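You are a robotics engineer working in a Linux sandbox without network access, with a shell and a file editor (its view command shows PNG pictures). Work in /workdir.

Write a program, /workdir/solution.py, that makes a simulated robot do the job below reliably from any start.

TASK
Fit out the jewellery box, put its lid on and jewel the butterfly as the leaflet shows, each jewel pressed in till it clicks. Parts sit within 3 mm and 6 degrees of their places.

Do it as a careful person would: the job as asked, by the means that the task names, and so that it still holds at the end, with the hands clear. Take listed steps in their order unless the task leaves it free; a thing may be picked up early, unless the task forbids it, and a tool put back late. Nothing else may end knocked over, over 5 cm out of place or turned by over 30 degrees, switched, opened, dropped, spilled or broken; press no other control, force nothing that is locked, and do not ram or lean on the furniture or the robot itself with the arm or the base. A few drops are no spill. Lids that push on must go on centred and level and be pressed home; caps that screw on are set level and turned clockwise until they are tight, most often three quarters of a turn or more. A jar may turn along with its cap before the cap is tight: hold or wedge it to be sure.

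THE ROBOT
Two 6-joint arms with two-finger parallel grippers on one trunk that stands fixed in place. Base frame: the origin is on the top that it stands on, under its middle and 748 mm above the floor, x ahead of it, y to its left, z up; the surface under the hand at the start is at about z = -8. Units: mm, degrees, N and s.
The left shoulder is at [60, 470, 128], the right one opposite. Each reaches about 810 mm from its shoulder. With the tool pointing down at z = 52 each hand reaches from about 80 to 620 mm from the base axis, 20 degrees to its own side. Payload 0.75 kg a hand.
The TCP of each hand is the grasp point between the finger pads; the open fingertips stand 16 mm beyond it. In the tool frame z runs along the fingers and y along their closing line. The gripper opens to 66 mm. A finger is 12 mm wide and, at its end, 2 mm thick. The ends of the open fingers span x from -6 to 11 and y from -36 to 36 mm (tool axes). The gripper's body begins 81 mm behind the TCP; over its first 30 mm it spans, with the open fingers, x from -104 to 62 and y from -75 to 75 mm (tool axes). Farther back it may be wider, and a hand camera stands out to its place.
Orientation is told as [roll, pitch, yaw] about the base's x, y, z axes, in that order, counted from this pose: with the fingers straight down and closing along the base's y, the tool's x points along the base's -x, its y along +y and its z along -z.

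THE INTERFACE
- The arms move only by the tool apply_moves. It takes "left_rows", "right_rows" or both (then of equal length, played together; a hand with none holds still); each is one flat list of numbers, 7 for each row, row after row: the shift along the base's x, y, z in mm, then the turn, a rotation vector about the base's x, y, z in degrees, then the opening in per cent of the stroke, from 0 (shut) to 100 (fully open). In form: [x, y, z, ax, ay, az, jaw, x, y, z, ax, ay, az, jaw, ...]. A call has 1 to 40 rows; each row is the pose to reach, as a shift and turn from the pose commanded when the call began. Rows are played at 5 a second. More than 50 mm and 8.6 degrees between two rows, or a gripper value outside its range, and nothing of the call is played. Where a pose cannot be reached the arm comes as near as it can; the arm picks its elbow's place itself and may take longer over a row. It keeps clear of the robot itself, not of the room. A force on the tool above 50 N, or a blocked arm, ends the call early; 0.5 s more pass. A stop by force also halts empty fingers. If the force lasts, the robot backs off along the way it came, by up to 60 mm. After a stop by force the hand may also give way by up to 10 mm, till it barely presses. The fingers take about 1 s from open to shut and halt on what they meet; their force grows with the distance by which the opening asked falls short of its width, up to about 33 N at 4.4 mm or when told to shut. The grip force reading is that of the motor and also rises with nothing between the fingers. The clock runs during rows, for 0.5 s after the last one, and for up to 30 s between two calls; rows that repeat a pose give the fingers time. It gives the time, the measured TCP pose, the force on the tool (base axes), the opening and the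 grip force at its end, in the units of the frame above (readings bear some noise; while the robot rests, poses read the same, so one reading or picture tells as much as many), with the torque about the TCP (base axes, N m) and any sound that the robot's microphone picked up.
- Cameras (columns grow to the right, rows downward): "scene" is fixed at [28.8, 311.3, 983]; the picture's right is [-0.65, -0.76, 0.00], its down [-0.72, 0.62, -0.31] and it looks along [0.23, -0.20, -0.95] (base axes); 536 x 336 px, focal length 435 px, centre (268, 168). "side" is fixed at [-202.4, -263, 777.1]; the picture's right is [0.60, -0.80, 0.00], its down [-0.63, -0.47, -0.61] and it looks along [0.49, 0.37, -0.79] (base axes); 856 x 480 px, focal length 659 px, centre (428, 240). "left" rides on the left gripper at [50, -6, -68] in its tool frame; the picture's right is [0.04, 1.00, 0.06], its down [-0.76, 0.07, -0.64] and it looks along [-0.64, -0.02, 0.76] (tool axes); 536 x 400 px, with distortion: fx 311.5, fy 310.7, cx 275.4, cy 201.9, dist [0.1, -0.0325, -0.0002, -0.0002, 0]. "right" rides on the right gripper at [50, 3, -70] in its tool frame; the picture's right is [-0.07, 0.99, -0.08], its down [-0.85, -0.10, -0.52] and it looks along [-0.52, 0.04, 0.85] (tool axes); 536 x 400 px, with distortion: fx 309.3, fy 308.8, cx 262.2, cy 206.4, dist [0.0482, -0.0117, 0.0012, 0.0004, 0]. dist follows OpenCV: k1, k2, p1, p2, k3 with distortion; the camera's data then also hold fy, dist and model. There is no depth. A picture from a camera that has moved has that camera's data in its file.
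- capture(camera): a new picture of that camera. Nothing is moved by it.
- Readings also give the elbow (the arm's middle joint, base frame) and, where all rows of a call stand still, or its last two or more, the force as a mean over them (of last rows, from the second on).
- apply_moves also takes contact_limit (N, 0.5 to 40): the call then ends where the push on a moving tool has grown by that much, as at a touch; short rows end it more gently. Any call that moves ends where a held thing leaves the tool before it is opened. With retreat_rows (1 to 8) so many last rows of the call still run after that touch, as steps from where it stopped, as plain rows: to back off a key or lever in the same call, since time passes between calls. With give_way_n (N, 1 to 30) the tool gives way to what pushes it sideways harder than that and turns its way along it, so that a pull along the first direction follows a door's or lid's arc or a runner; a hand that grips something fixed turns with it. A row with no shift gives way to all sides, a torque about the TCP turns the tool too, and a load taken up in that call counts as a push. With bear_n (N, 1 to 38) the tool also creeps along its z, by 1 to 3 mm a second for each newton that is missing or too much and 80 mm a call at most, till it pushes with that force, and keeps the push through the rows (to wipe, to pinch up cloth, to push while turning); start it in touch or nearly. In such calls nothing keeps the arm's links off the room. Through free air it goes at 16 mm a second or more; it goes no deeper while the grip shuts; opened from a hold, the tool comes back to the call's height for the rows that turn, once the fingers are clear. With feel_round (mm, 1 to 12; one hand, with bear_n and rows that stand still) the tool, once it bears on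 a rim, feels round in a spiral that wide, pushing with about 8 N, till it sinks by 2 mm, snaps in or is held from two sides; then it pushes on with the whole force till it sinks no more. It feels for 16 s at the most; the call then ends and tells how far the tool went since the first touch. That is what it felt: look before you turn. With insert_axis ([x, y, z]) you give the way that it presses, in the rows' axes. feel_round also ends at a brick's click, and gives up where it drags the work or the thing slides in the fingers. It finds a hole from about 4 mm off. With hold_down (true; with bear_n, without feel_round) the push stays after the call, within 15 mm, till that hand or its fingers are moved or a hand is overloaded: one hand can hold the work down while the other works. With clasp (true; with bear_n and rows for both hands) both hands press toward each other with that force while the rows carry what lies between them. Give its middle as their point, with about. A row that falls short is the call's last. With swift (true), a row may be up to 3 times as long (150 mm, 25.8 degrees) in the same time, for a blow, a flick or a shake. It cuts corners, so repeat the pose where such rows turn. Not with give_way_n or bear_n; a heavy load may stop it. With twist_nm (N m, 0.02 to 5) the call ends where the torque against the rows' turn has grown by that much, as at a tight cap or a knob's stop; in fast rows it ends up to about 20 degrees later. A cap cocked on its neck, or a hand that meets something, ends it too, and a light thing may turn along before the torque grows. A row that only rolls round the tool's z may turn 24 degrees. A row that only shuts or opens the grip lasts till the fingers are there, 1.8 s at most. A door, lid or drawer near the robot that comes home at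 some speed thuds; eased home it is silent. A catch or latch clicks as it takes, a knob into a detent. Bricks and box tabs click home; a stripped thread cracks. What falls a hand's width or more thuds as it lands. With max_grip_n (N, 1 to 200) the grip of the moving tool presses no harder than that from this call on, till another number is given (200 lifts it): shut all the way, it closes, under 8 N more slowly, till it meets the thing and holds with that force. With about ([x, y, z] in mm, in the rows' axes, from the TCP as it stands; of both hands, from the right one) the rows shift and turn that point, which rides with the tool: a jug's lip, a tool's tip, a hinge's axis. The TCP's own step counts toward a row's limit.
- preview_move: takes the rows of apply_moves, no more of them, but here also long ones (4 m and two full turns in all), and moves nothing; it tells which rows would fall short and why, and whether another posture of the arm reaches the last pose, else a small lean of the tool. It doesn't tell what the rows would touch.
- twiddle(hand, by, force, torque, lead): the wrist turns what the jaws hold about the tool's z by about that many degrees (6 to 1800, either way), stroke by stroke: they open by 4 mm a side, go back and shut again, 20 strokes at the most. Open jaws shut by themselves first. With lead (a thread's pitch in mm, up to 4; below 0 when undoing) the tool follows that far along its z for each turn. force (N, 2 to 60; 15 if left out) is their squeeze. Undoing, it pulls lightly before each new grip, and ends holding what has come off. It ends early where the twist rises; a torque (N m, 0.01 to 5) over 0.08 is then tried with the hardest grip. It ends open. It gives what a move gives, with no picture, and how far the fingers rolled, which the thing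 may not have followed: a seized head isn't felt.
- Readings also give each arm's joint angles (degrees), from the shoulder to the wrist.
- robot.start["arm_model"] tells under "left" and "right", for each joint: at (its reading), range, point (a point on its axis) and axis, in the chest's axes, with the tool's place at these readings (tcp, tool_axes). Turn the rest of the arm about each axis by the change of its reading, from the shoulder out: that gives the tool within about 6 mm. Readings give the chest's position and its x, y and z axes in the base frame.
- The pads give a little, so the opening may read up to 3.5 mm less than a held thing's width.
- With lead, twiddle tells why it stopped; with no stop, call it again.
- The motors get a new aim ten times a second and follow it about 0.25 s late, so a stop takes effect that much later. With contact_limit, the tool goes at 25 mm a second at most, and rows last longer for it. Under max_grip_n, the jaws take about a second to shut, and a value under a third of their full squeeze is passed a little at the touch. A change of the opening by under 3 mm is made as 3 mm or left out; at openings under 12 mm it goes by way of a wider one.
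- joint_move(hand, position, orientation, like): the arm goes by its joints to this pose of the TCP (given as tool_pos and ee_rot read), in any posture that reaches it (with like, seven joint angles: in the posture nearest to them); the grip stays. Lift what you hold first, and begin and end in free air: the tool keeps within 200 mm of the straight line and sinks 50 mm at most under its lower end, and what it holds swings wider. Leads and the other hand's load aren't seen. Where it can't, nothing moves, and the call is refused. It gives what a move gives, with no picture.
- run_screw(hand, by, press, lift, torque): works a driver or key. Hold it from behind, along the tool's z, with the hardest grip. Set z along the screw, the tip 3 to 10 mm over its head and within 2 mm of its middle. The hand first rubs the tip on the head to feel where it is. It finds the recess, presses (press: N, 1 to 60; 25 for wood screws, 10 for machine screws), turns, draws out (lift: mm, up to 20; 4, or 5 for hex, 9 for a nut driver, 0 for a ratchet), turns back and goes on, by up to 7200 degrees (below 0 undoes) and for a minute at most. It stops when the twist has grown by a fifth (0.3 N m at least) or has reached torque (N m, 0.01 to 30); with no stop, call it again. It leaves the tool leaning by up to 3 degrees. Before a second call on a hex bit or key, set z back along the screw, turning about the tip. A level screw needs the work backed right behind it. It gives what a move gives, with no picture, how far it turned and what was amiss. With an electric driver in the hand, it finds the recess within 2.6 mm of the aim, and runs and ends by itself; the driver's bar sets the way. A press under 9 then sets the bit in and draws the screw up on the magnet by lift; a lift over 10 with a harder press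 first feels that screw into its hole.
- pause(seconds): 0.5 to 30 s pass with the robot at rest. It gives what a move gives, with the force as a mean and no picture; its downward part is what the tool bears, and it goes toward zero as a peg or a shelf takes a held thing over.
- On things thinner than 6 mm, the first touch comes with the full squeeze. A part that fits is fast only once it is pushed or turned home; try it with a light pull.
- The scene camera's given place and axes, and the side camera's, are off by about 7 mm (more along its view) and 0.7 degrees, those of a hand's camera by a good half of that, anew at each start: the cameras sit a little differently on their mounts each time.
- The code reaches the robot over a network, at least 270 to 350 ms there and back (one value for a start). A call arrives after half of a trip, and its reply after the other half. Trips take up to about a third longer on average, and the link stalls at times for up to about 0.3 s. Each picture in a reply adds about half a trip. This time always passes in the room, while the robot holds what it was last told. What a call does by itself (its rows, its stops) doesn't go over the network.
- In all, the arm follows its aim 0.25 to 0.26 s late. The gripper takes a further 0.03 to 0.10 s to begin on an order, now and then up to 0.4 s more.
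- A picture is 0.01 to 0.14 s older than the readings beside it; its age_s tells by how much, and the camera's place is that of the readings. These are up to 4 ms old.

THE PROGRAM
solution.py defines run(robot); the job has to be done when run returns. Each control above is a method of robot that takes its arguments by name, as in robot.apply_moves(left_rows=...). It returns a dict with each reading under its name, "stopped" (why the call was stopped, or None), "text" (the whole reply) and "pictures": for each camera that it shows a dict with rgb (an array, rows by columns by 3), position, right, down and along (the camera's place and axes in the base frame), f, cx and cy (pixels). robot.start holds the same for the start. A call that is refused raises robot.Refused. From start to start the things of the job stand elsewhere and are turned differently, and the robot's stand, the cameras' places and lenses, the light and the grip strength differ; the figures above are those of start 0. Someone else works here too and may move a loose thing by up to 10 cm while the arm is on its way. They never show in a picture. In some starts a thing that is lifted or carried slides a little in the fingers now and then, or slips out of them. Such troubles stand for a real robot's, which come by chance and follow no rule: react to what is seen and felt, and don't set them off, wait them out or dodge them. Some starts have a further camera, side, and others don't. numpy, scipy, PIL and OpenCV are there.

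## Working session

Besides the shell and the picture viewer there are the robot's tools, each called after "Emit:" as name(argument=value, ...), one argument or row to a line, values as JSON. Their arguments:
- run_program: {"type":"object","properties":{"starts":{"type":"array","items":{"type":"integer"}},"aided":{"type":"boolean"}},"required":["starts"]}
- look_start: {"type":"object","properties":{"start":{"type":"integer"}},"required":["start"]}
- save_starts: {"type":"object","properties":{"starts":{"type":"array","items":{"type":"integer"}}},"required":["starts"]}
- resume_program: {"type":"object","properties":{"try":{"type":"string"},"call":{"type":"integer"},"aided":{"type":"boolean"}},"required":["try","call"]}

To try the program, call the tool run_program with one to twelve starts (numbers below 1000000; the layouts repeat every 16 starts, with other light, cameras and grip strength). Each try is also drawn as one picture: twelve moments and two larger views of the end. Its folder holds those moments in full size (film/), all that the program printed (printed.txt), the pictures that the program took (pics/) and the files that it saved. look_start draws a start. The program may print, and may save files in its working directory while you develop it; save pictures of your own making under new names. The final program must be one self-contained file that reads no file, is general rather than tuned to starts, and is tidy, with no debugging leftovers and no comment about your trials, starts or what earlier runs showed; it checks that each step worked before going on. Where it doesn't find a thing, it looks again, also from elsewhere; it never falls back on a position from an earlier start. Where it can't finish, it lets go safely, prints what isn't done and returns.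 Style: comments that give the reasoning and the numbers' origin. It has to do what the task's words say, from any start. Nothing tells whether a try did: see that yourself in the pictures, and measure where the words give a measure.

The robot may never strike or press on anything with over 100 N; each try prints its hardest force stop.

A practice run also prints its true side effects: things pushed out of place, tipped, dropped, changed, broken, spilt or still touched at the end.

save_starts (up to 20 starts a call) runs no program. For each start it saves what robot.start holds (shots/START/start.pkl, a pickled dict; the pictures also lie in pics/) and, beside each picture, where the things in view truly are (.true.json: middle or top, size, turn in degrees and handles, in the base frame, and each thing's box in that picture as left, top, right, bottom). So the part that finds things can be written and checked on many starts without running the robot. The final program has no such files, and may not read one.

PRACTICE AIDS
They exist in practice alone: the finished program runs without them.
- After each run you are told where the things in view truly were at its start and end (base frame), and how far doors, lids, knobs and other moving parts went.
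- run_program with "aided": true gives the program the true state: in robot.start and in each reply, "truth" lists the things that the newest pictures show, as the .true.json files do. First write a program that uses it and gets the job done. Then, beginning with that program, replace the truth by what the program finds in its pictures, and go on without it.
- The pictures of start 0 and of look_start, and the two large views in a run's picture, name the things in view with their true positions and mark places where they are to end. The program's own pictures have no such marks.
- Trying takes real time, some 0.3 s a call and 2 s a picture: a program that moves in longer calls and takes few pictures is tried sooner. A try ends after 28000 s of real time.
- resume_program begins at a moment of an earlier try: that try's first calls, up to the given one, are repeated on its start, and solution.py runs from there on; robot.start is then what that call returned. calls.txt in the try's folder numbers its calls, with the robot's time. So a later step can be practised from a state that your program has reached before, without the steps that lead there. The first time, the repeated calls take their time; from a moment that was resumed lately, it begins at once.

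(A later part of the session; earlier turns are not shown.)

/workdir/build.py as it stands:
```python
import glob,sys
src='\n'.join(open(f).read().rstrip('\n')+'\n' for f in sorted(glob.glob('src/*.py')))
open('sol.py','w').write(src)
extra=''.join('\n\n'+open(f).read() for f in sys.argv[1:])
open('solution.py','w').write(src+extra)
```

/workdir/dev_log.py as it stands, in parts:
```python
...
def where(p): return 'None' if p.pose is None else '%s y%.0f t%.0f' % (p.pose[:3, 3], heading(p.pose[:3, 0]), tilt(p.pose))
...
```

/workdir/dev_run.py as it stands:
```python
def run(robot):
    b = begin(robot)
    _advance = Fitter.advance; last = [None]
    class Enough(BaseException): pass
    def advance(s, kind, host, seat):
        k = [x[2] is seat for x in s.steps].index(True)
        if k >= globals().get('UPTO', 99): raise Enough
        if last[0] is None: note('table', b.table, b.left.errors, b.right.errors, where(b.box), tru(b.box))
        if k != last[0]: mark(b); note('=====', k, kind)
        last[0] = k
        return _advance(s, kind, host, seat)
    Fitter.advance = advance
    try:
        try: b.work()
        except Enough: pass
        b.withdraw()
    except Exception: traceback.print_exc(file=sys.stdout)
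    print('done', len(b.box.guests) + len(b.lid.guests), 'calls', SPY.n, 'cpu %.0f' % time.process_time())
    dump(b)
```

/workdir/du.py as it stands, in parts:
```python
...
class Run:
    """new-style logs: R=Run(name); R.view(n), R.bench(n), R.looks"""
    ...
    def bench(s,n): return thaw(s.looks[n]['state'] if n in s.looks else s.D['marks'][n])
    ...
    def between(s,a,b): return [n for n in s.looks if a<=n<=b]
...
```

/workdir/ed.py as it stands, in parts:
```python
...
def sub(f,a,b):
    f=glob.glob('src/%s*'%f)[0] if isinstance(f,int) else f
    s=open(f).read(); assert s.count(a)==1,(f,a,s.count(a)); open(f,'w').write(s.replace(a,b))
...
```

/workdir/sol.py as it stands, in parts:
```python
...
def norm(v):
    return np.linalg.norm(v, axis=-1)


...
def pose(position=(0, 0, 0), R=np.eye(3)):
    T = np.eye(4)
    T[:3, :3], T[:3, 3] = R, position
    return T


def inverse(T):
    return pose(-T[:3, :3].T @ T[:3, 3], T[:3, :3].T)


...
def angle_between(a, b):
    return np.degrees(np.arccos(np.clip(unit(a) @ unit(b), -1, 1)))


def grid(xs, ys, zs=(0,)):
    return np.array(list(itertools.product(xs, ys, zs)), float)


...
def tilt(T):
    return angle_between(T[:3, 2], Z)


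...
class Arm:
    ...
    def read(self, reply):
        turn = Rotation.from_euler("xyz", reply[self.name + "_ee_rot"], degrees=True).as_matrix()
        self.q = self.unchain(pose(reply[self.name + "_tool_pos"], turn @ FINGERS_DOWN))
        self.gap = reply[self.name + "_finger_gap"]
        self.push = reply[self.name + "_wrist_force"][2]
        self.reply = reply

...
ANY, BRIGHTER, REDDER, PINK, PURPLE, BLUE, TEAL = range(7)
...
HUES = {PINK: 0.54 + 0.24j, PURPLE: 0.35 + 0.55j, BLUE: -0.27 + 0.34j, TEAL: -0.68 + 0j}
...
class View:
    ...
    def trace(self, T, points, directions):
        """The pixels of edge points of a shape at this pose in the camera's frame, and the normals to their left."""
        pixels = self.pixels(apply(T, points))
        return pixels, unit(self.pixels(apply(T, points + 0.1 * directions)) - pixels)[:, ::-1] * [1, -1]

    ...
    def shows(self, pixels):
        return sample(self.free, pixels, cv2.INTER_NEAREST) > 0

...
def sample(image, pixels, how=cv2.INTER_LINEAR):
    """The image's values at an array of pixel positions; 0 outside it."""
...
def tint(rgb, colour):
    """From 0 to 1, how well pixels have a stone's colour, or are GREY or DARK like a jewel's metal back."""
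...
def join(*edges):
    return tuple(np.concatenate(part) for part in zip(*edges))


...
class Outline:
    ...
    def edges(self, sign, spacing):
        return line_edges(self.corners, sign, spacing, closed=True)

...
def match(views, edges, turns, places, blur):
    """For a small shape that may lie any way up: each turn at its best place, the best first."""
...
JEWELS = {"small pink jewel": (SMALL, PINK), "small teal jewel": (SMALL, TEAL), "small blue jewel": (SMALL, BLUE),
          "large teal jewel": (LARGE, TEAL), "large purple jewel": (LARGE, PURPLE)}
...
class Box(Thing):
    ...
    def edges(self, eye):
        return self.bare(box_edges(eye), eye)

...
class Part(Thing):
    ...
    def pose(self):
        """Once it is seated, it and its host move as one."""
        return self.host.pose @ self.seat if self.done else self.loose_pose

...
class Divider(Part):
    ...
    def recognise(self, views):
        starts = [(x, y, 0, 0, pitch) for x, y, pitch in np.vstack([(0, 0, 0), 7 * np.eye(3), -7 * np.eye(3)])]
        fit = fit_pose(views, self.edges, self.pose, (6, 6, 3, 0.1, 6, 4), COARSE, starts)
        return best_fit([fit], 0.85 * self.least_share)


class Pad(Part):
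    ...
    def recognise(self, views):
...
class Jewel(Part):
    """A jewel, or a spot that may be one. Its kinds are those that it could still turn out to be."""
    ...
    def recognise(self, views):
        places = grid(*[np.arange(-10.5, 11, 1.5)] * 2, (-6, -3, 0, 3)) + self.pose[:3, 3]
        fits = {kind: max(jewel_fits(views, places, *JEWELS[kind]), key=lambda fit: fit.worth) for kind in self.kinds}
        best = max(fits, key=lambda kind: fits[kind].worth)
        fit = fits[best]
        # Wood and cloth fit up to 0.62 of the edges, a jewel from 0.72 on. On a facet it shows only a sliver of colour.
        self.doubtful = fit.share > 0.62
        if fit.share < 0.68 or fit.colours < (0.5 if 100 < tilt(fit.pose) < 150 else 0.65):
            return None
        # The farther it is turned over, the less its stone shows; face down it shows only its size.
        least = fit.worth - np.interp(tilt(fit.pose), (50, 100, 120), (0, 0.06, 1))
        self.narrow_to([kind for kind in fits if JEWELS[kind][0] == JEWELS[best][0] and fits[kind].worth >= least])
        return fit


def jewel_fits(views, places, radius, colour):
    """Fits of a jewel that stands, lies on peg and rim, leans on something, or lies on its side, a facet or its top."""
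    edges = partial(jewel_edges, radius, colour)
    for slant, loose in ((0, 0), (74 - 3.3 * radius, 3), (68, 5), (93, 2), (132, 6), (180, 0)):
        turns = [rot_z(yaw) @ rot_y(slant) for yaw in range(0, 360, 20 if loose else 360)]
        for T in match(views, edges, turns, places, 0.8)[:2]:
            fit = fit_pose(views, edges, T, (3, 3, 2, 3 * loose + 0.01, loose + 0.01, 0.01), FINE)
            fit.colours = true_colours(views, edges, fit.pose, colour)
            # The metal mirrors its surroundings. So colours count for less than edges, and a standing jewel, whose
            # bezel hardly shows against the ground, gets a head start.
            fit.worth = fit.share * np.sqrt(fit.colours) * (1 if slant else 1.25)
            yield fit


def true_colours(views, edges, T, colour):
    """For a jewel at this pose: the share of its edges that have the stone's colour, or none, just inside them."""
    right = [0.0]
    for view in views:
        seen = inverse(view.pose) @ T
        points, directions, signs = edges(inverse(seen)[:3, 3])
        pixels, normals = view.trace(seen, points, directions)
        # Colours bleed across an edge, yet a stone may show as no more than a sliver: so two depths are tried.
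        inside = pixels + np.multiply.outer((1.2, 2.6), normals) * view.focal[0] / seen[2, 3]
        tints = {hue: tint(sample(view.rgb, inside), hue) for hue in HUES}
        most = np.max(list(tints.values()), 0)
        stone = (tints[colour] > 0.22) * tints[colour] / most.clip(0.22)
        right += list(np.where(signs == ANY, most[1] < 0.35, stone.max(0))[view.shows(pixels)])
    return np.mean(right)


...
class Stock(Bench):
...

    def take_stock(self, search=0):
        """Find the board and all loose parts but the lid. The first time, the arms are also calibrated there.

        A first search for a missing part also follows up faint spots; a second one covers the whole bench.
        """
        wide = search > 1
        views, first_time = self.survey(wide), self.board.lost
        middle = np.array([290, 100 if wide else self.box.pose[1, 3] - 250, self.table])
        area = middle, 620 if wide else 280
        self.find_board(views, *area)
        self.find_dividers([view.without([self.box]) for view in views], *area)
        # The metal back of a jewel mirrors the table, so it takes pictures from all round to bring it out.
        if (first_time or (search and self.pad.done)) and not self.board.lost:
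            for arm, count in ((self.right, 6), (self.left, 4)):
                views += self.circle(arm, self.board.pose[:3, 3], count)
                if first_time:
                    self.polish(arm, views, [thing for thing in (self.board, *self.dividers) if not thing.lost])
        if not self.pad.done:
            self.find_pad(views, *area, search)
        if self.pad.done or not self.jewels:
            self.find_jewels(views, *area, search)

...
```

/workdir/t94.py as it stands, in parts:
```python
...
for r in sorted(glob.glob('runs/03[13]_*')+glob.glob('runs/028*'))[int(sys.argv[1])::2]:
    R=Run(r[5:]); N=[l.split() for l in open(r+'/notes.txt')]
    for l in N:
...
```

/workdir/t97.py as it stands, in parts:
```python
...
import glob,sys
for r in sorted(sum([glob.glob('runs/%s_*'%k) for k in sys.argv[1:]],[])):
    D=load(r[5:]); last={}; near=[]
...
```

```bash
cd /workdir && cat src/30_view.py
```

```text
# ---------------------------------------------------------------------------------------------
# Pictures, and fitting the edges of a known shape to them.
# ---------------------------------------------------------------------------------------------

# Kinds of edge, and the mix of red, green and blue that shows each.
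ANY, BRIGHTER, REDDER, PINK, PURPLE, BLUE, TEAL = range(7)
CONTRASTS = np.array([[0, 0, 0], [0.33, 0.33, 0.33], [0.9, -0.7, 0],
                      [0.89, -1.34, 0.45], [0.5, -1.37, 0.87], [-0.64, -0.13, 0.77], [-1, 1, 0]], np.float32)
# The stones' hues as the cameras see them: log(red / green) + i log(blue / green).
HUES = {PINK: 0.54 + 0.24j, PURPLE: 0.35 + 0.55j, BLUE: -0.27 + 0.34j, TEAL: -0.68 + 0j}
GREY, DARK = "grey", "dark"


class View:
    """A picture with its lens, and the best guess of where the camera was."""

    def __init__(self, picture):
        self.rgb = np.asarray(picture["rgb"], np.float32)
        self.focal = np.array([picture["f"], picture.get("fy", picture["f"])])
        # The given centre counts from the picture's corner, OpenCV from the first pixel's middle.
        self.centre = np.array([picture["cx"], picture["cy"]]) - 0.5
        self.dist = np.array(picture.get("dist", np.zeros(5)), float)
        axes = np.array([picture["right"], picture["down"], picture["along"]]).T
        self.pose = pose(picture["position"], Rotation.from_matrix(axes).as_matrix())
        self.free = np.ones(self.rgb.shape[:2], np.uint8)      # 0 where the hand hides the room

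    def pixels(self, points):
        """Where points of the camera's frame appear; those far out of sight land off the picture."""
        depth = np.maximum(points[..., 2], 1.0)
        x, y = points[..., 0] / depth, points[..., 1] / depth
        k1, k2, p1, p2 = self.dist[:4]
        r2 = np.minimum(x * x + y * y, 2.0)
        bend = 1 + k1 * r2 + k2 * r2 * r2 + 2 * np.clip(p1 * y + p2 * x, -0.05, 0.05)
        return np.stack([x * bend + p2 * r2, y * bend + p1 * r2], -1) * self.focal + self.centre

    def trace(self, T, points, directions):
        """The pixels of edge points of a shape at this pose in the camera's frame, and the normals to their left."""
        pixels = self.pixels(apply(T, points))
        return pixels, unit(self.pixels(apply(T, points + 0.1 * directions)) - pixels)[:, ::-1] * [1, -1]

    def project(self, points):
        return self.pixels(apply(inverse(self.pose), points))

    def shows(self, pixels):
        return sample(self.free, pixels, cv2.INTER_NEAREST) > 0

    def without(self, things):
        """The same view with these things blanked out."""
        view = copy.copy(self)
        view.free = self.free.copy()
        for thing in things:
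            outline = cv2.convexHull(self.project(apply(thing.pose, thing.hull)).clip(-9999, 9999).astype(np.int32))
            cv2.fillConvexPoly(view.free, outline, 0)
            cv2.polylines(view.free, [outline], True, 0, 3)
        return view


def sample(image, pixels, how=cv2.INTER_LINEAR):
    """The image's values at an array of pixel positions; 0 outside it."""
    where = np.asarray(pixels, np.float32)
    shape = where.shape[:-1] + image.shape[2:]
    if where.size == 0:
        return np.zeros(shape, image.dtype)
    where = np.clip(where, -99, 9999).reshape(len(where) if where.ndim > 2 else 1, -1, 2)
    return cv2.remap(image, where, None, how).reshape(shape)


def tint(rgb, colour):
    """From 0 to 1, how well pixels have a stone's colour, or are GREY or DARK like a jewel's metal back."""
    light = np.log(rgb + 20)
    hue = light[..., 0] - light[..., 1] + 1j * (light[..., 2] - light[..., 1])
    if colour == DARK:
        return np.clip(0.7 * (np.log(275) - light[..., 1]), 0, 1)
    if colour == GREY:
        return np.clip(1.2 - np.abs(hue - 0.02 - 0.05j) / 0.22, 0, 1)
    return np.clip((hue / HUES[colour]).real - 1.3 * np.abs((hue / HUES[colour]).imag), 0, 1)


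def clear_step(rgb, kind):
    """How large a step has to be to count as clear: dark wood shows only faint ones, and hues go by ratios."""
    return np.where(kind >= PINK, (rgb + 20) / 8, np.sqrt(rgb.mean(-1, keepdims=True) + 20))


def slopes(rgb, seen, kind, blur):
    """A map of the steps: vectors of a length up to 1, across each. Where it may go either way, angles count twice."""
    rgb = cv2.GaussianBlur(rgb, (0, 0), 0.8)
    slope = cv2.Sobel(rgb, -1, 1, 0, scale=0.25) + 1j * cv2.Sobel(rgb, -1, 0, 1, scale=0.25)
    slope /= clear_step(rgb, kind)
    slope = (slope ** 2).mean(2) if kind == ANY else slope @ CONTRASTS[kind]
    slope *= cv2.erode(seen.astype(np.uint8), np.ones((7, 7))) / (np.abs(slope) + 0.7)
    return cv2.GaussianBlur(np.dstack([slope.real, slope.imag]).astype(np.float32), (0, 0), blur)


def wanted_slopes(normals, signs):
    """What that map has to show at edges with these normals."""
    way = normals @ [1, 1j]
    way = np.where(signs == ANY, way ** 2, way * np.sign(signs))
    return np.c_[way.real, way.imag].astype(np.float32)


def edge_candidates(view, pixels, normals, signs, reach):
    """The steps in colour along each normal: (offsets in pixels, strengths from 0 to 1).

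    A sign tells what has to rise along the normal (or, with a minus, to fall).
    """
    offsets = np.arange(-reach - 1.5, reach + 1.6, 0.5)
    line = pixels[:, None] + offsets[:, None] * normals[:, None]
    beside = normals[:, None, ::-1] * [1, -1]
    profile = sum(sample(view.rgb, line + k * beside, cv2.INTER_CUBIC) for k in (-1, 0, 1)) / 3
    step = profile[:, 3:] - profile[:, :-3]
    step /= clear_step(cv2.blur(profile, (15, 1))[:, 1:-2].clip(0), np.abs(signs)[:, None, None])
    size = np.einsum("nkc,nc->nk", step, CONTRASTS[np.abs(signs)] * np.sign(signs)[:, None])
    size = np.where(signs[:, None] == ANY, norm(step) / np.sqrt(3), size)
    seen = view.shows(line)
    before, here, after = size[:, :-2], size[:, 1:-1], size[:, 2:]
    peak = (here > before) & (here >= after) & (here > 0.25) & seen[:, :-5] & seen[:, 5:]
    fine = 0.25 * (before - after) / np.minimum(before - 2 * here + after, -1e-6)
    strength = np.where(peak, here ** 2 / (here ** 2 + 1.0), 0)
    best = np.argsort(-strength, axis=1)[:, :5]
    return (np.take_along_axis(offsets[2:-3] + 0.25 + fine * peak, best, 1),
            np.take_along_axis(strength, best, 1))


class Fit:
    """What fit_edges found: the values, the number and the share of edges seen, and a score.

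    The score fines unlikely values, so that a fit which jumps to a neighbouring edge has to explain clearly more.
    """

    def __init__(self, values, prior, found=0, sought=1):
        self.values, self.found, self.share = values, found, found / sought
        self.score = found - values @ prior @ values


def fit_edges(targets, covariance, reaches, start=None):
    """Adjust some values till the edges of shapes fall on steps in the pictures.

    A target is (view, edges, place): place(values) is the shape's pose in the camera's frame, and
    edges(eye) gives the points, directions and signs of the edges that an eye at that point of the
    shape's frame sees. The values are expected near zero, with that covariance. Every point is drawn
    to all steps near it, softly; the reach (pixels) and the softness shrink from round to round.
    """
    prior = np.linalg.inv(covariance)
    count = len(prior)
    values = np.zeros(count) if start is None else np.array(start, float)
    for reach in reaches:
        rows, offsets, strengths = [], [], []
        for view, edges, place in targets:
            T = place(values)
            points, directions, signs = edges(inverse(T)[:3, 3])
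            pixels, normals = view.trace(T, points, directions)
            keep = view.shows(pixels - 2 * normals) & view.shows(pixels + 2 * normals)
            if keep.sum() < 3:
                continue
            points, pixels, normals = points[keep], pixels[keep], normals[keep]
            moves = [view.pixels(apply(place(values + 0.01 * e), points)) - pixels for e in np.eye(count)]
            rows.append(np.einsum("kni,ni->nk", np.array(moves), normals) / 0.01)
            offset, strength = edge_candidates(view, pixels, normals, signs[keep], reach)
            offsets.append(offset)
            strengths.append(strength)
        if not rows:
            return Fit(values, prior)
        rows, offsets, strengths = np.vstack(rows), np.vstack(offsets), np.vstack(strengths)
        change = np.zeros(count)
        for softness in np.geomspace(reach / 2, reach / 4, 8):
            miss = offsets - (rows @ change)[:, None]
            pull = strengths * np.exp(-0.5 * (miss / softness) ** 2)
            pull /= pull.sum(1, keepdims=True) + 0.3
            # Neighbouring points err together, so each counts as if it were a pixel or more off.
            pull /= max(softness, 1.0) ** 2
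            information = rows.T @ (rows * pull.sum(1, keepdims=True))
            change = np.linalg.solve(information + prior, rows.T @ (pull * offsets).sum(1) - prior @ values)
        values = values + change
    hits = (np.abs(offsets - (rows @ change)[:, None]) < 1.0) & (strengths > 0.1)
    return Fit(values, prior, hits.any(1).sum(), len(rows))


def line_edges(corners, sign=ANY, spacing=4.0, closed=False):
    """Edge points along a chain of corners. The sign tells what is more on the left of the way, as it is seen."""
    corners = np.array(corners, float)
    sides = np.diff(np.vstack([corners, corners[:closed]]), axis=0)
    ends = np.round(np.cumsum(norm(sides)) / spacing).astype(int)
    counts = np.diff(ends, prepend=0)
    side = np.repeat(np.arange(len(sides)), counts)
    shares = 1 - (ends[side] - np.arange(len(side)) - 0.5) / counts[side]
    return corners[side] + sides[side] * shares[:, None], unit(sides)[side], np.full(len(side), sign)


def rectangle_edges(half_x, half_y, z, sign=ANY, spacing=4.0):
    corners = [(half_x, half_y, z), (-half_x, half_y, z), (-half_x, -half_y, z), (half_x, -half_y, z)]
    return line_edges(corners, sign, spacing, closed=True)


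def circle_edges(centre, radius, count, sign=ANY):
    spokes = ring(1, count)
    return np.asarray(centre) + radius * spokes, np.cross(Z, spokes), np.full(count, sign)


def join(*edges):
    return tuple(np.concatenate(part) for part in zip(*edges))


def select(edges, keep):
    return tuple(part[keep] for part in edges)


def unhidden(edges, eye, blocks):
    """Those edge points that no block (lowest corner, highest corner) hides from the eye."""
    points = edges[0]
    ray = eye - points + 1e-9
    keep = np.ones(len(points), bool)
    for low, high in blocks:
        a, b = (np.add(low, 0.1) - points) / ray, (np.add(high, -0.1) - points) / ray
        keep &= np.minimum(a, b).max(1).clip(0) > np.maximum(a, b).min(1)
    return select(edges, keep)


class Outline:
    """The outline of a convex body, given by points on it, as an eye sees it."""

    def __init__(self, points, eye):
        right = unit(np.cross(Z + 1e-4 * X, eye))
        self.eye, self.axes = eye, np.c_[right, np.cross(unit(eye), right), -unit(eye)]
        self.corners = points[cv2.convexHull(self.flat(points).astype(np.float32), returnPoints=False)[:, 0]]

    def flat(self, points):
        seen = (points - self.eye) @ self.axes
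        return seen[:, :2] / seen[:, 2:] * norm(self.eye)

    def edges(self, sign, spacing):
        return line_edges(self.corners, sign, spacing, closed=True)

    def covers(self, edges):
        corners = self.flat(self.corners)
        inward = unit(np.roll(corners, -1, 0) - corners)[:, ::-1] * [-1, 1]
        return (self.flat(edges[0]) @ inward.T - (corners * inward).sum(1) > -0.01).all(1)


def level_grid(middle, cell, count):
    steps = (np.arange(count) - (count - 1) / 2) * cell
    return np.stack(np.broadcast_arrays(steps[:, None], steps, 0), -1) + middle


def top_down(view, places):
    """The picture as it lies on a grid of places, and which of them are seen."""
    pixels = view.project(places)
    return sample(view.rgb, pixels), view.shows(pixels)


def spots(flat, places, colour, largest):
    """(strength, place) of the lone spots of a colour, up to a width, that top-down pictures agree on."""
    def disc(width):
        return cv2.getStructuringElement(cv2.MORPH_ELLIPSE, (int(width / cell) | 1,) * 2)

    cell, total = places[1, 0, 0] - places[0, 0, 0], 0
    for rgb, seen in flat:
        # Closing fills in glints and grooves, the small opening wipes out lines, the large one is the background.
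        tinted = cv2.morphologyEx(np.float32(tint(rgb, colour) * seen), cv2.MORPH_CLOSE, disc(6))
        behind = cv2.dilate(cv2.erode(np.where(seen, tinted, 1), disc(largest)) * seen, disc(largest))
        total = total + (cv2.morphologyEx(tinted, cv2.MORPH_OPEN, disc(2 if colour in HUES else 10)) - behind).clip(0)
    mean = cv2.GaussianBlur(np.float32(total / (sum(seen for _, seen in flat) + 0.5)), (0, 0), largest / 8 / cell)
    peaks = np.argwhere((mean == cv2.dilate(mean, disc(0.8 * largest))) & (mean > 0.06))
    around = sample(mean, peaks[:, None, ::-1] + ring(0.62 * largest / cell, 24)[:, :2])
    return [(mean[i, j] - np.sort(rim)[-2], places[i, j]) for (i, j), rim in zip(peaks, around)]


def scan(views, edges, middle, radius, yaws, cell, count=3):
    """The best few level poses of a shape around a point, by how well its level edges meet steps.

    Gives (score, pose) pairs. The shape's origin stays at the point's height.
    """
    points, directions, signs = select(edges, np.abs(edges[1][:, 2]) < 0.01)
    half, rim = int(radius / cell), int(norm(points[:, :2]).max() / cell) + 2
    size, width = 2 * (half + rim) + 1, 2 * half + 1
    fields = {}
    for z, kind in set(zip(points[:, 2], np.abs(signs))):
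        flat = [top_down(view, level_grid(middle + Z * z, cell / 2, 2 * size)) for view in views]
        field = sum(slopes(rgb, seen, kind, 1.2) for rgb, seen in flat) / (sum(seen for _, seen in flat) + 1)[..., None]
        fields[z, kind] = cv2.split(cv2.resize(field.astype(np.float32), (size, size), interpolation=cv2.INTER_AREA))
    scores = np.zeros((len(yaws), width, width), np.float32)
    for score, yaw in zip(scores, yaws):
        corners = (points @ rot_z(yaw).T / cell).round().astype(int) + rim
        wanted = wanted_slopes((directions @ rot_z(yaw + 90).T)[:, [1, 0]], signs)
        for (i, j, _), z, sign, weights in zip(corners, points[:, 2], signs, wanted):
            for weight, field in zip(weights, fields[z, abs(sign)]):
                score += weight * field[i:i + width, j:j + width]
    scores /= len(points)
    found = []
    for _ in range(count):
        k, i, j = np.unravel_index(scores.argmax(), scores.shape)
        found.append((scores[k, i, j], pose(np.add(middle, ((i - half) * cell, (j - half) * cell, 0)), rot_z(yaws[k]))))
        scores[max(k - 3, 0):k + 4, max(i - 3, 0):i + 4, max(j - 3, 0):j + 4] = -1
    return found


def match(views, edges, turns, places, blur):
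    """For a small shape that may lie any way up: each turn at its best place, the best first."""
    middle, scores = places.mean(0), np.zeros((len(turns), len(places)))
    for view in views:
        fields, shifts = {}, (view.project(places) - view.project(middle))[:, None]
        for score, R in zip(scores, turns):
            T = inverse(view.pose) @ pose(middle, R)
            points, directions, signs = edges(inverse(T)[:3, 3])
            pixels, normals = view.trace(T, points, directions)
            wanted = wanted_slopes(normals, signs)
            for kind in set(np.abs(signs)):
                if kind not in fields:
                    fields[kind] = slopes(view.rgb, view.free, kind, blur * view.focal[0] / norm(T[:3, 3]))
                these = np.abs(signs) == kind
                score += np.einsum("pek,ek->p", sample(fields[kind], pixels[these] + shifts), wanted[these])
            score -= 0.1 * view.shows(pixels).sum()            # or else the turn with the most edges wins
    return [pose(places[scores[k].argmax()], turns[k]) for k in np.argsort(-scores.max(1))]


def fit_pose(views, edges, T, spread, reaches, starts=((0, 0, 0),), axes=np.eye(4)):
    """Refine a shape's pose. Spread: how far it may be off along and about these axes (a pose in its own frame).

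    The arm bends a little with its posture, so the pictures before the last may each be off by a millimetre.
    """
    def place(k, values):
        slip = values[6 + 2 * k:][:2] if k < len(views) - 1 else (0, 0)
        return shifted(seen[k] @ twist_pose(values[:6]) @ back, (*slip, 0))

    seen, back = [inverse(view.pose) @ T @ axes for view in views], inverse(axes)
    targets = [(view, edges, partial(place, k)) for k, view in enumerate(views)]
    covariance = np.diag(np.r_[spread, np.ones(2 * len(views) - 2)] ** 2)
    fit = max((fit_edges(targets, covariance, reaches, np.r_[start, np.zeros(len(covariance) - len(start))])
               for start in starts), key=lambda fit: fit.score)
    # Going by way of a twist keeps rounding errors from piling up over many fits.
    fit.pose = twist_pose(pose_twist(T @ axes @ twist_pose(fit.values[:6]) @ back))
    return fit
```

```bash
cd /workdir && export OMP_NUM_THREADS=1 && cat > t99.py <<'E'
import du,sol,numpy as np,re,glob,sys,pickle
from sol import *
def stone(views,edges,T,colour):
    r=[]
    for view in views:
        seen = inverse(view.pose) @ T
        points, directions, signs = edges(inverse(seen)[:3, 3])
        pixels, normals = view.trace(seen, points, directions)
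        inside = pixels + np.multiply.outer((1.2, 2.6), normals) * view.focal[0] / seen[2, 3]
        tints = {hue: tint(sample(view.rgb, inside), hue) for hue in HUES}
        most = np.max(list(tints.values()), 0)
        st = (tints[colour] > 0.22) * tints[colour] / most.clip(0.22)
        r+=list(st.max(0)[view.shows(pixels)&(signs!=ANY)])
    return np.sum(r),len(r)
runs=sorted(sum([glob.glob('runs/%s_*'%k) for k in ('028','031','033','037')],[]))[int(sys.argv[1])::2]
for run in runs:
    R=du.Run(run[5:]); lines=open(run+'/notes.txt').read().split('\n'); prev=0
    for l in lines:
        if not l: continue
        n=int(l.split()[0])
        m=re.match(r"(\d+) \d+s inspect (\w+) (\w+) (\[.*?\]) \[(.*?)\] y(\S+) t(\S+)(?: TRUE (.*?) \[(.*?)\] y(\S+) t(\d+))?",l)
        if m and ('small' in m[4] or 'large' in m[4]):
            ns=[k for k in R.between(prev+1,n) if R.looks[k]['tag'][2]=='inspect']
            if len(ns)==4:
                place=np.array(m[5].split(),float); true=np.array(m[9].split(),float) if m[9] else place+99
                kinds=[k for k in JEWELS if k[:9] in m[4]]
                out=[];P=[]
                for pair in (ns[:2],ns[2:]):
                    b=R.bench(pair[-1]); views=[R.view(k,b) for k in pair]
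                    places = grid(*[np.arange(-10.5, 11, 1.5)] * 2, (-6, -3, 0, 3)) + place
                    fits = {kind: max(jewel_fits(views, places, *JEWELS[kind]), key=lambda fit: fit.worth) for kind in kinds}
                    k=max(fits,key=lambda k:fits[k].worth); f=fits[k]; P.append(f.pose)
                    out.append('%s t%3d sh %.2f col %.2f stone %d/%d'%(k[:9],tilt(f.pose),f.share,f.colours,*stone(views,partial(jewel_edges,*JEWELS[k]),f.pose,JEWELS[k][1])))
                print(run[5:],n,m[3],'REAL t%s'%m[11] if norm((place-true)[:2])<22 else 'false',place,'|',' | '.join(out),'| d %.1f a %.0f'%(norm((P[0]-P[1])[:3,3]),angle_between(P[0][:3,2],P[1][:3,2])),flush=True)
        if m or 'take_stock' in l or 'locate' in l: prev=n
E
(timeout 560 python3 t99.py 0 > o0.txt 2>&1 &) ; timeout 560 python3 t99.py 1 > o1.txt 2>&1; sleep 5; cat o0.txt o1.txt | cut -c1-200
```

```text
033_start214 1128 True false [666.2  76.9   3.7] | small pin t112 sh 0.84 col 0.87 stone 0/0 | small tea t130 sh 0.71 col 0.87 stone 0/2 | d 15.1 a 82
033_start214 1255 FAILED false [550.1  74.8  10.4] | small pin t132 sh 0.63 col 0.46 stone 0/0 | large tea t 91 sh 0.55 col 0.74 stone 0/0 | d 5.7 a 43
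033_start214 1376 FAILED REAL t0 [256.8 200.8  62.7] | small blu t  0 sh 0.54 col 0.99 stone 82/82 | small blu t 60 sh 0.41 col 0.97 stone 80/83 | d 8.0 a 61
033_start214 1434 FAILED false [555.2 278.5  10.4] | large tea t124 sh 0.64 col 0.75 stone 0/0 | large tea t131 sh 0.62 col 0.71 stone 0/0 | d 1.5 a 9
033_start214 1458 FAILED false [589.5  68.7  10.4] | large tea t179 sh 0.63 col 0.75 stone 0/0 | large tea t179 sh 0.60 col 0.75 stone 0/0 | d 2.0 a 0
028_start167 697 FAILED false [425.1 227.1  11. ] | small pin t179 sh 0.65 col 0.99 stone 0/0 | small pin t125 sh 0.66 col 0.99 stone 0/0 | d 10.3 a 55
028_start167 709 FAILED false [471.5 249.2  11. ] | large pur t 94 sh 0.63 col 0.88 stone 0/7 | large pur t 95 sh 0.67 col 0.92 stone 0/0 | d 2.4 a 13
028_start167 722 FAILED false [465.4  63.7  11. ] | large tea t144 sh 0.68 col 0.76 stone 0/0 | large tea t179 sh 0.62 col 0.81 stone 0/0 | d 11.4 a 36
031_start198 876 FAILED false [513.9 164.3   9.7] | large pur t131 sh 0.62 col 0.73 stone 0/0 | large pur t128 sh 0.61 col 0.60 stone 0/15 | d 3.6 a 23
033_start209 460 FAILED false [526.  147.9  12.1] | small pin t179 sh 0.67 col 0.67 stone 0/0 | small pin t179 sh 0.63 col 0.62 stone 0/0 | d 9.0 a 0
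033_start215 589 FAILED false [205.3  44.   10.1] | small blu t179 sh 0.63 col 0.69 stone 0/0 | small blu t179 sh 0.38 col 0.99 stone 0/0 | d 7.9 a 0
033_start215 676 FAILED false [467.5  59.7  10.1] | small pin t129 sh 0.60 col 0.83 stone 0/0 | small pin t 92 sh 0.63 col 0.73 stone 0/0 | d 5.9 a 72
```

```bash
cd /workdir && export OMP_NUM_THREADS=1 && cat ed.py && python3 - <<'E'
from ed import *
sub(45,'''        places = grid(*[np.arange(-10.5, 11, 1.5)] * 2, (-6, -3, 0, 3)) + self.pose[:3, 3]
        fits = {kind''','''        places = grid(*[np.arange(-15, 16, 1.5)] * 2, (-6, -3, 0, 3))
        places = places[norm(places[:, :2]) < 16] + self.pose[:3, 3]
        fits = {kind''')
sub(45,'''        # Wood and cloth fit up to 0.62 of the edges, a jewel from 0.72 on. On a facet it shows only a sliver of colour.
        self.doubtful = fit.share > 0.62
        if fit.share < 0.68 or fit.colours < (0.5 if 100 < tilt(fit.pose) < 150 else 0.65):
            return None
''','''        # Wood and cloth fit up to 0.68 of the edges. Metal that mirrors the ground may do no better, so at a second
        # look the stone's colour decides. On a facet it shows only a sliver of that.
        enough, self.doubtful = 0.6 if self.doubtful and fit.stone > 12 else 0.68, False
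        if fit.share < enough or fit.colours < (0.5 if 100 < tilt(fit.pose) < 150 else 0.65):
            self.doubtful = fit.share > 0.6
            return None
''')
sub(45,"            fit.colours = true_colours(views, edges, fit.pose, colour)\n","            fit.colours, fit.stone = true_colours(views, edges, fit.pose, colour)\n")
sub(45,'''    """For a jewel at this pose: the share of its edges that have the stone's colour, or none, just inside them."""
    right = [0.0]
''','''    """For a jewel at this pose: the share of its edges with the right colour inside, and how many show its stone's."""
    right, count = [0.0], 0
''')
sub(45,'''        stone = (tints[colour] > 0.22) * tints[colour] / most.clip(0.22)
        right += list(np.where(signs == ANY, most[1] < 0.35, stone.max(0))[view.shows(pixels)])
    return np.mean(right)''','''        stone, seen = ((tints[colour] > 0.22) * tints[colour] / most.clip(0.22)).max(0), view.shows(pixels)
        right += list(np.where(signs == ANY, most[1] < 0.35, stone)[seen])
        count += stone[seen & (signs != ANY)].sum()
    return np.mean(right), count''')
E
python3 build.py dev_log.py dev_run.py; cat > t98.py <<'E'
import du,sol,numpy as np,time
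from sol import *
R=du.Run('037_start226')
ims=[]
for ns,place in (((520,522),(70.2,-42.3,12.7)),((524,526),(70.2,-42.3,12.7)),((644,646),(76.2,-30.5,12.7)),((2063,2065),(70,-45,12.7))):
    b=R.bench(ns[-1]); views=[R.view(n,b) for n in ns]
    j=Jewel(list(JEWELS),pose(place)); t=time.time()
    for k in range(2):
        f=j.recognise(views); print(ns,j.doubtful,f and (f.pose[:3,3].round(1),round(tilt(f.pose)),round(f.share,2),round(f.colours,2),f.stone,j.kinds),time.time()-t)
        if f: break
E
python3 t98.py
```

```text
import glob
def sub(f,a,b):
    f=glob.glob('src/%s*'%f)[0] if isinstance(f,int) else f
    s=open(f).read(); assert s.count(a)==1,(f,a,s.count(a)); open(f,'w').write(s.replace(a,b))
def redo(f,name,new,nth=0):
    """replace a whole def/class (by its header text) with new text"""
    f=glob.glob('src/%s*'%f)[0] if isinstance(f,int) else f
    L=open(f).read().split('\n'); i=[k for k,l in enumerate(L) if l.strip().startswith(('def %s('%name,'class %s('%name,'class %s:'%name))][nth]
    ind=len(L[i])-len(L[i].lstrip()); j=i+1
    while j<len(L) and (not L[j].strip() or len(L[j])-len(L[j].lstrip())>ind): j+=1
    if new:
        while not L[j-1].strip(): j-=1
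    open(f,'w').write('\n'.join(L[:i]+(new.strip('\n').split('\n') if new else [])+L[j:]))
(520, 522) True None 4.448838472366333
(520, 522) False (array([ 69.5, -45.7,   8.1]), 90, np.float64(0.67), np.float64(0.84), np.float32(25.0), ['small pink jewel', 'small teal jewel', 'small blue jewel']) 8.876144409179688
(524, 526) True None 4.429020166397095
(524, 526) False (array([ 69.5, -45.8,   8.2]), 90, np.float64(0.65), np.float64(0.82), np.float32(21.0), ['small pink jewel']) 8.979657888412476
(644, 646) True None 4.562214374542236
(644, 646) False (array([ 68.5, -44.7,   6.6]), 87, np.float64(0.68), np.float64(0.87), np.float32(35.0), ['small pink jewel']) 9.02914810180664
(2063, 2065) True None 4.57316517829895
(2063, 2065) False (array([ 69.3, -45.7,   7.8]), 91, np.float64(0.66), np.float64(0.83), np.float32(25.0), ['small pink jewel']) 8.984618902206421
```

```bash
cd /workdir && grep -n "TROUBLE" runs/037_start23[345]/notes.txt; sed -n '/===== 1 short/,/===== 4/p' runs/037_start234/notes.txt | cut -c1-200 | head -120
```

```text
runs/037_start233/notes.txt:64:263 673s TROUBLE the short divider has shifted in the fingers
runs/037_start234/notes.txt:56:232 610s TROUBLE the short divider has shifted in the fingers
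runs/037_start234/notes.txt:79:295 765s TROUBLE the short divider has shifted in the fingers
runs/037_start234/notes.txt:134:443 1152s TROUBLE the short divider does not go in
runs/037_start234/notes.txt:372:1045 2524s TROUBLE the jewel does not go in
runs/037_start235/notes.txt:191:561 1315s TROUBLE the jewel has shifted in the fingers
162 433s ===== 1 short divider
166 442s inspect left True ['short div'] [358.1 -47.6  22.5] y87 t0 TRUE short div [356 -45  24] y88 t0 
166 442s plan left lean -10 at [-22.   0.   4.] cost 2.50 open 14.00 direct 0.2s
170 454s track short divider 3 True 1.00/62 [-0.3 -0.7 -0.3 -0.   0.   0. ]
172 457s track short divider 1 True 1.00/62 [ 0.1 -0.6  0.  -0.   0.  -0. ]
174 462s lower from [-0.   0.6 -2.3] to [-0.   0.6 -2.3] push 3.10
176 464s check_hold gap 2.80 1.00/53 [ 0.1 -0.   0.4 -0.  -0.5 -0.3]  slid [-0.8  0.1 -3.4] [-0.  -0.5 -0.3] TRUE short div [355 -45  24] y88 t0
179 473s check_hold gap 2.80 0.92/49 [-0.1  0.   0.6  0.  -0.3  0.1]  slid [-0.9  0.1 -2.9] [ 0.  -0.9 -0.1] TRUE short div [216 158 120] y-175 t4
179 473s track box 3 True 0.97/164 [ 0.6 -0.2  0.2  0.   0.   0.2]
181 477s check_hold gap 2.80 1.00/53 [-0.1 -0.   0.1 -0.  -0.  -0. ]  slid [-1.   0.1 -2.9] [ 0.  -0.9 -0.2] TRUE short div [217 158  82] y-175 t3
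181 477s track box 1 True 0.98/101 [-0.2 -0.2 -0.   0.   0.   0.1]
192 509s lower from [-0.2 -1.3 14.3] to [ 0.2 -1.1 -2.4] push 17.60
195 513s press push 12.20 off [-0.1 -1.  -2.5] clicks 0
202 528s track box 3 True 0.89/458 [-0.8 -0.4 -0.3 -0.  -0.  -0.4]
202 528s in_host 1.00/136 [-0.2 -1.   0.1  0.  -0.  -0.1]
202 528s inspect left True ['short div'] [217.6 153.7  21.3] y4 t0 TRUE short div [214 156  23] y-175 t0 off [-0.2 -1.   0.1  0.  -0.  -0.1]
202 528s MARK 
202 528s ===== 2 short divider
207 543s inspect left True ['short div'] [328.  -45.9  22.9] y87 t0 TRUE short div [326 -44  24] y88 t0 
207 543s plan left lean 0 at [-22.   0.   4.] cost 2.25 open 14.00 direct 0.1s
211 555s track short divider 3 True 1.00/62 [-0.5 -0.7 -0.3 -0.   0.  -0. ]
213 558s track short divider 1 True 1.00/68 [ 0.2 -0.   0.1 -0.   0.  -0. ]
215 564s lower from [ 0.  -0.5  0.5] to [ 0.  -0.5  0.5] push 3.30
217 566s check_hold gap 2.80 1.00/53 [-0.2  0.   0.4  0.  -0.2 -0.1]  slid [0.2 0.  0.6] [ 0.  -0.3 -0.1] TRUE short div [327 -44  24] y88 t0
220 575s check_hold gap 2.80 1.00/53 [-0.2  0.   0.8  0.  -0.5 -0.1]  slid [-0.   0.1  1.2] [ 0.  -0.8 -0.1] TRUE short div [212 213 122] y-175 t4
220 575s track box 3 True 0.98/127 [ 0.1  0.3  0.1 -0.   0.   0. ]
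222 578s check_hold gap 2.80 0.94/51 [-0.1  0.  -0.6 -0.  -1.5 -0. ]  slid [-0.4  0.1  0. ] [ 0.  -2.2 -0.1] TRUE short div [212 213  83] y-175 t3
222 578s track box 1 True 1.00/68 [-0.  -0.1  0.  -0.   0.  -0. ]
230 606s check_hold gap 2.80 0.60/31 [-0.  -0.1  4.  -0.   1.2 -0.4] UNSEEN slid [-0.4  0.1  0. ] [ 0.  -2.2 -0.1] TRUE short div [207 213 119] y-175 t18
230 606s track box 3 True 0.98/116 [-0.  -0.3  0.3 -0.   0.  -0. ]
232 610s check_hold gap 2.80 0.60/31 [ 0.1 -0.1  2.9 -0.   0.9 -0.4] UNSEEN slid [-0.4  0.1  0. ] [ 0.  -2.2 -0.1] TRUE short div [207 213  81] y-175 t18
232 610s track box 1 True 1.00/67 [-0.1  0.  -0.3 -0.   0.   0.1]
232 610s TROUBLE the short divider has shifted in the fingers
235 617s check_hold gap 2.80 0.34/18 [ 0.1 -0.1 -1.  -0.  -0.4 -0.8] UNSEEN slid [-0.4  0.1  0. ] [ 0.  -2.2 -0.1] TRUE short div [382 212  38] y-119 t22
243 633s lower from [ 6.  -0.8  7.6] to [ 2.5  0.4 -7.2] push 19.40
254 653s track box 4 True 0.91/567 [ 0.3 -0.1  0.1  0.   0.  -0. ]
254 653s locate box [216.  183.3  -2.7] y-86 t0 TRUE walnut je [212 185  24] y-85 t0
258 662s inspect left True ['short div'] [387.  207.7  11.2] y60 t0 TRUE short div [383 211  13] y-119 t0 
258 662s plan left lean 0 at [-22.   0.   4.] cost 0.11 open 14.00 direct 0.1s
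262 671s track short divider 3 True 0.98/61 [ 0.6  0.8 -0.2  0.  -0.   0. ]
264 674s track short divider 1 True 0.97/60 [-0.1  0.  -0.1  0.  -0.   0. ]
266 680s lower from [-0.3  0.3  0.1] to [-0.3  0.3  0.1] push 4.90
268 682s check_hold gap 2.80 0.98/53 [ 0.1 -0.   0.3 -0.  -0.6 -0.3]  slid [ 0.   0.1 -0.2] [-0.  -0.6 -0.3] TRUE short div [383 211  13] y-119 t0
272 698s check_hold gap 2.80 1.00/54 [-0.2  0.   0.7  0.  -0.5  0.2]  slid [-0.3  0.1  0.3] [ 0.  -1.  -0.1] TRUE short div [205 212 121] y5 t4
272 698s track box 3 True 0.96/137 [-0.2  0.8  0.1 -0.  -0.   0.1]
274 702s check_hold gap 2.80 1.00/53 [-0.1  0.   0.5  0.  -0.4  0. ]  slid [-0.4  0.1  0.7] [ 0.  -1.4 -0.1] TRUE short div [206 214  82] y4 t3
274 702s track box 1 True 0.96/86 [-0.3 -0.5 -0.  -0.  -0.  -0. ]
282 728s check_hold gap 2.80 0.81/44 [ 0.1 -0.  -0.9 -0.   0.1 -0. ]  slid [-0.3  0.1 -0.2] [ 0.  -1.3 -0.1] TRUE short div [205 213 125] y5 t2
282 728s track box 3 True 0.97/139 [ 0.5  0.1  0.2 -0.  -0.  -0.2]
284 731s check_hold gap 2.80 0.93/50 [0.1 0.  0.2 0.  1.3 0. ]  slid [0.  0.1 0.5] [ 0.  -0.  -0.1] TRUE short div [206 213  85] y5 t2
284 731s track box 1 True 0.93/86 [ 0.1  0.1 -0.2 -0.  -0.  -0. ]
293 761s check_hold gap 2.80 0.56/31 [-0.   0.1 -2.   0.  -0.4 -0.3] UNSEEN slid [0.  0.1 0.5] [ 0.  -0.  -0.1] TRUE short div [207 214 119] y5 t17
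293 761s track box 3 True 0.96/137 [-0.1  0.1  0.3 -0.  -0.   0. ]
295 765s check_hold gap 2.80 0.59/32 [-0.1 -0.  -1.4 -0.  -0.  -0.2] UNSEEN slid [0.  0.1 0.5] [ 0.  -0.  -0.1] TRUE short div [208 214  80] y5 t17
295 765s track box 1 True 0.95/87 [ 0.2 -0.1 -0.3 -0.   0.   0. ]
295 765s TROUBLE the short divider has shifted in the fingers
299 782s check_hold gap 2.80 0.40/21 [-0.  -0.2 -0.1 -0.1  0.6 -0.1] UNSEEN slid [0.  0.1 0.5] [ 0.  -0.  -0.1] TRUE short div [385 215  36] y-119 t26
307 797s lower from [1.4 0.3 8.1] to [ 1.6  0.2 -6.5] push 19.70
318 817s track box 4 True 0.92/566 [-0.3  0.1  0.   0.   0.  -0.1]
318 817s locate box [216.1 183.5  -2.8] y-86 t0 TRUE walnut je [212 185  24] y-85 t0
322 825s inspect left True ['short div'] [390.  213.3  11.2] y60 t0 TRUE short div [385 217  13] y-119 t0 
322 825s plan left lean 0 at [28.  0.  4.] cost 12.59 open 14.00 direct 0.2s
326 837s track short divider 3 True 1.00/36 [-0.7  0.2 -0.2  0.  -0.   0. ]
328 840s track short divider 1 True 1.00/38 [-0.2 -0.4  0.  -0.   0.   0. ]
330 846s lower from [0.9 0.5 0.7] to [0.9 0.5 0.7] push 5.10
332 847s check_hold gap 2.80 1.00/23 [-0.1 -0.   0.2 -0.  -0.1 -0.2]  slid [-0.7 -0.1  0.6] [-0.  -0.3 -0.2] TRUE short div [385 217  13] y-119 t0
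335 856s check_hold gap 2.80 1.00/23 [-0.   0.   0.2  0.  -0.2 -0. ]  slid [-0.8 -0.1  0.9] [ 0.  -0.5 -0.2] TRUE short div [213 215 119] y5 t4
335 856s track box 3 True 0.97/155 [ 0.4 -0.1  0.  -0.   0.   0.1]
337 860s check_hold gap 2.80 1.00/23 [-0.   0.   0.1 -0.  -0.2 -0. ]  slid [-0.9 -0.1  1. ] [ 0.  -0.7 -0.2] TRUE short div [212 214  83] y5 t4
337 860s track box 1 True 0.99/120 [-0.3  0.   0.1 -0.   0.  -0. ]
344 886s lower from [-1.4 -1.6 18.8] to [-1.6 -1.8 18.1] push 20.00
348 894s check_hold gap 2.80 1.00/24 [-0.1  0.  -2.4 -0.  -0.   0. ]  slid [-0.9 -0.  -1.3] [-0.  -0.7 -0.1] TRUE short div [211 214 127] y5 t2
348 894s track box 3 True 0.99/159 [-2.5  1.  -0.2 -0.   0.   0.6]
350 898s check_hold gap 2.80 1.00/23 [0.  0.  0.8 0.  0.3 0. ]  slid [-0.9 -0.  -0.7] [ 0.  -0.4 -0.1] TRUE short div [209 214  84] y5 t2
350 898s track box 1 True 0.99/116 [ 0.3  0.   0.   0.   0.  -0.1]
357 924s lower from [-2.  -1.6 18.8] to [-2.2 -1.5 18.3] push 17.80
361 932s check_hold gap 2.80 0.83/19 [-0.  -0.1  0.1 -0.1  0.2 -0.2]  slid [-0.8 -0.2 -0.7] [-0.1 -0.2 -0.3] TRUE short div [208 214 132] y5 t12
361 932s track box 3 True 0.99/157 [ 0.2 -0.2  0.1 -0.   0.   0.1]
363 936s check_hold gap 2.80 0.78/18 [0.  0.3 0.2 0.1 0.2 0.9]  slid [-0.8  0.5 -0.6] [0.  0.  0.6] TRUE short div [207 215  92] y5 t12
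363 936s track box 1 True 0.96/109 [-0.4 -0.1  0.1 -0.   0.  -0.1]
372 963s lower from [-0.7 -0.2 13.8] to [-0.1  0.4  3.6] push 20.00
375 968s press push 12.00 off [ 0.2 -0.3  3.5] clicks 0
382 983s track box 3 True 0.89/457 [-0.2  0.  -0.1  0.   0.   0. ]
382 983s in_host 0.99/134 [-0.4 -0.7 -1.1  0.5 29.2  0.5]
382 983s inspect left True ['short div'] [209.6 211.9  41.1] y5 t22 TRUE short div [205 214  42] y6 t22 off [-2.  -0.7 19.7  0.5 22.   0.5]
382 983s plan left lean 20 at [16.  0.  4.] cost 11.29 open 14.00 direct 0.2s
386 995s track short divider 3 True 1.00/40 [ 0.3  0.4 -0.3  0.  -0.  -0. ]
388 998s track short divider 1 True 1.00/40 [-0.2  0.1 -0.   0.  -0.   0.1]
390 1004s lower from [0.6 0.4 0.7] to [0.6 0.4 0.7] push 4.50
392 1005s check_hold gap 2.80 1.00/30 [-0.3  0.   0.4  0.  -0.1  0.1]  slid [-1.   0.   0.7] [ 0.  -0.4  0.1] TRUE short div [205 214  42] y6 t22
395 1012s check_hold gap 2.80 1.00/30 [-0.1  0.   0.2  0.  -0.2 -0.2]  slid [-1.1  0.   0.9] [ 0.  -0.6 -0.1] TRUE short div [204 213 121] y5 t4
395 1012s track box 3 True 0.98/151 [ 0.9  0.4  0.1 -0.  -0.  -0. ]
397 1015s check_hold gap 2.80 1.00/30 [-0.1  0.   0.1  0.  -0.2  0. ]  slid [-1.3  0.   1.1] [ 0.  -0.8 -0.1] TRUE short div [204 214  83] y5 t4
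397 1015s track box 1 True 0.99/96 [-0.5 -0.4 -0.  -0.  -0.   0. ]
404 1040s lower from [ 0.7 -0.7 15.1] to [ 0.9 -1.1 10.5] push 19.00
408 1048s check_hold gap 2.80 0.77/23 [ 0.   0.1 -0.8  0.   0.2 -0.2]  slid [-1.2  0.   0.3] [ 0.1 -0.6 -0.3] TRUE short div [207 214 130] y5 t18
408 1048s track box 3 True 0.99/150 [ 1.1  0.5  0.1 -0.  -0.  -0.5]
410 1052s check_hold gap 2.80 0.74/23 [-0.   0.1 -3.   0.  -0.  -0.1]  slid [-1.2  0.  -2.8] [ 0.1 -0.6 -0.4] TRUE short div [209 215  89] y5 t17
410 1052s track box 1 True 0.98/90 [ 0.1 -0.1  0.1 -0.  -0.  -0. ]
417 1078s lower from [-0.5 -1.8 14.8] to [-0.5 -2.4 13.7] push 19.00
421 1086s check_hold gap 2.80 0.74/23 [ 0.1 -0.   1.9  0.   0.4 -0.1]  slid [-1.1  0.  -0.9] [ 0.1 -0.2 -0.5] TRUE short div [209 215 127] y4 t18
421 1086s track box 3 True 0.98/147 [-0.3  0.1 -0.2 -0.  -0.   0. ]
423 1090s check_hold gap 2.80 0.81/25 [-0.   0.  -1.9 -0.   0.1  0.1]  slid [-1.   0.  -2.8] [ 0.1 -0.1 -0.4] TRUE short div [208 215  88] y5 t18
423 1090s track box 1 True 0.98/89 [ 0.1  0.   0.1 -0.  -0.  -0. ]
429 1112s lower from [ 0.2 -0.8 14.7] to [ 0.7 -0.8 13.9] push 20.30
433 1121s check_hold gap 2.80 0.71/22 [-0.  -0.  -3.2 -0.  -0.1  0. ]  slid [-1.1  0.  -6. ] [ 0.1 -0.2 -0.4] TRUE short div [208 215 126] y4 t18
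433 1121s track box 3 True 0.98/148 [ 0.2 -0.2 -0.2 -0.  -0.  -0. ]
435 1124s check_hold gap 2.80 0.84/26 [ 0.   0.   0.6  0.   0.2 -0.1]  slid [-1.   0.  -5.5] [ 0.1 -0.  -0.5] TRUE short div [210 215  84] y4 t18
435 1124s track box 1 True 0.97/75 [ 0.1 -0.2  0.2 -0.  -0.   0.1]
441 1147s lower from [ 0.2 -2.8 16.1] to [ 0.5 -3.  16. ] push 21.60
443 1152s TROUBLE the short divider does not go in
447 1168s check_hold gap 2.80 0.68/21 [ 0.1 -0.   0.3 -0.   0.3  0. ] UNSEEN slid [-1.   0.  -5.5] [ 0.1 -0.  -0.5] TRUE short div [387 215  42] y-80 t23
453 1182s lower from [ 5.1  0.1 11.2] to [ 5.2 -0.2  1.8] push 10.00
464 1203s track box 4 True 0.93/576 [ 0.2 -0.2 -0.2  0.   0.  -0. ]
464 1203s locate box [215.3 184.3  -3. ] y-86 t0 TRUE walnut je [211 186  24] y-85 t0
468 1211s inspect left True ['short div'] [391.5 206.9  11.4] y99 t0 TRUE short div [386 210  13] y-80 t0 
468 1211s plan left lean -20 at [-22.   0.   4.] cost 6.37 open 14.00 direct 0.2s
472 1222s track short divider 3 True 1.00/63 [-0.9 -0.8 -0.1 -0.  -0.   0.1]
474 1225s track short divider 1 True 1.00/68 [ 0.2 -0.2 -0.1 -0.   0.  -0.1]
476 1231s lower from [ 1.  -0.6  0.1] to [ 1.  -0.6  0.1] push 4.80
```

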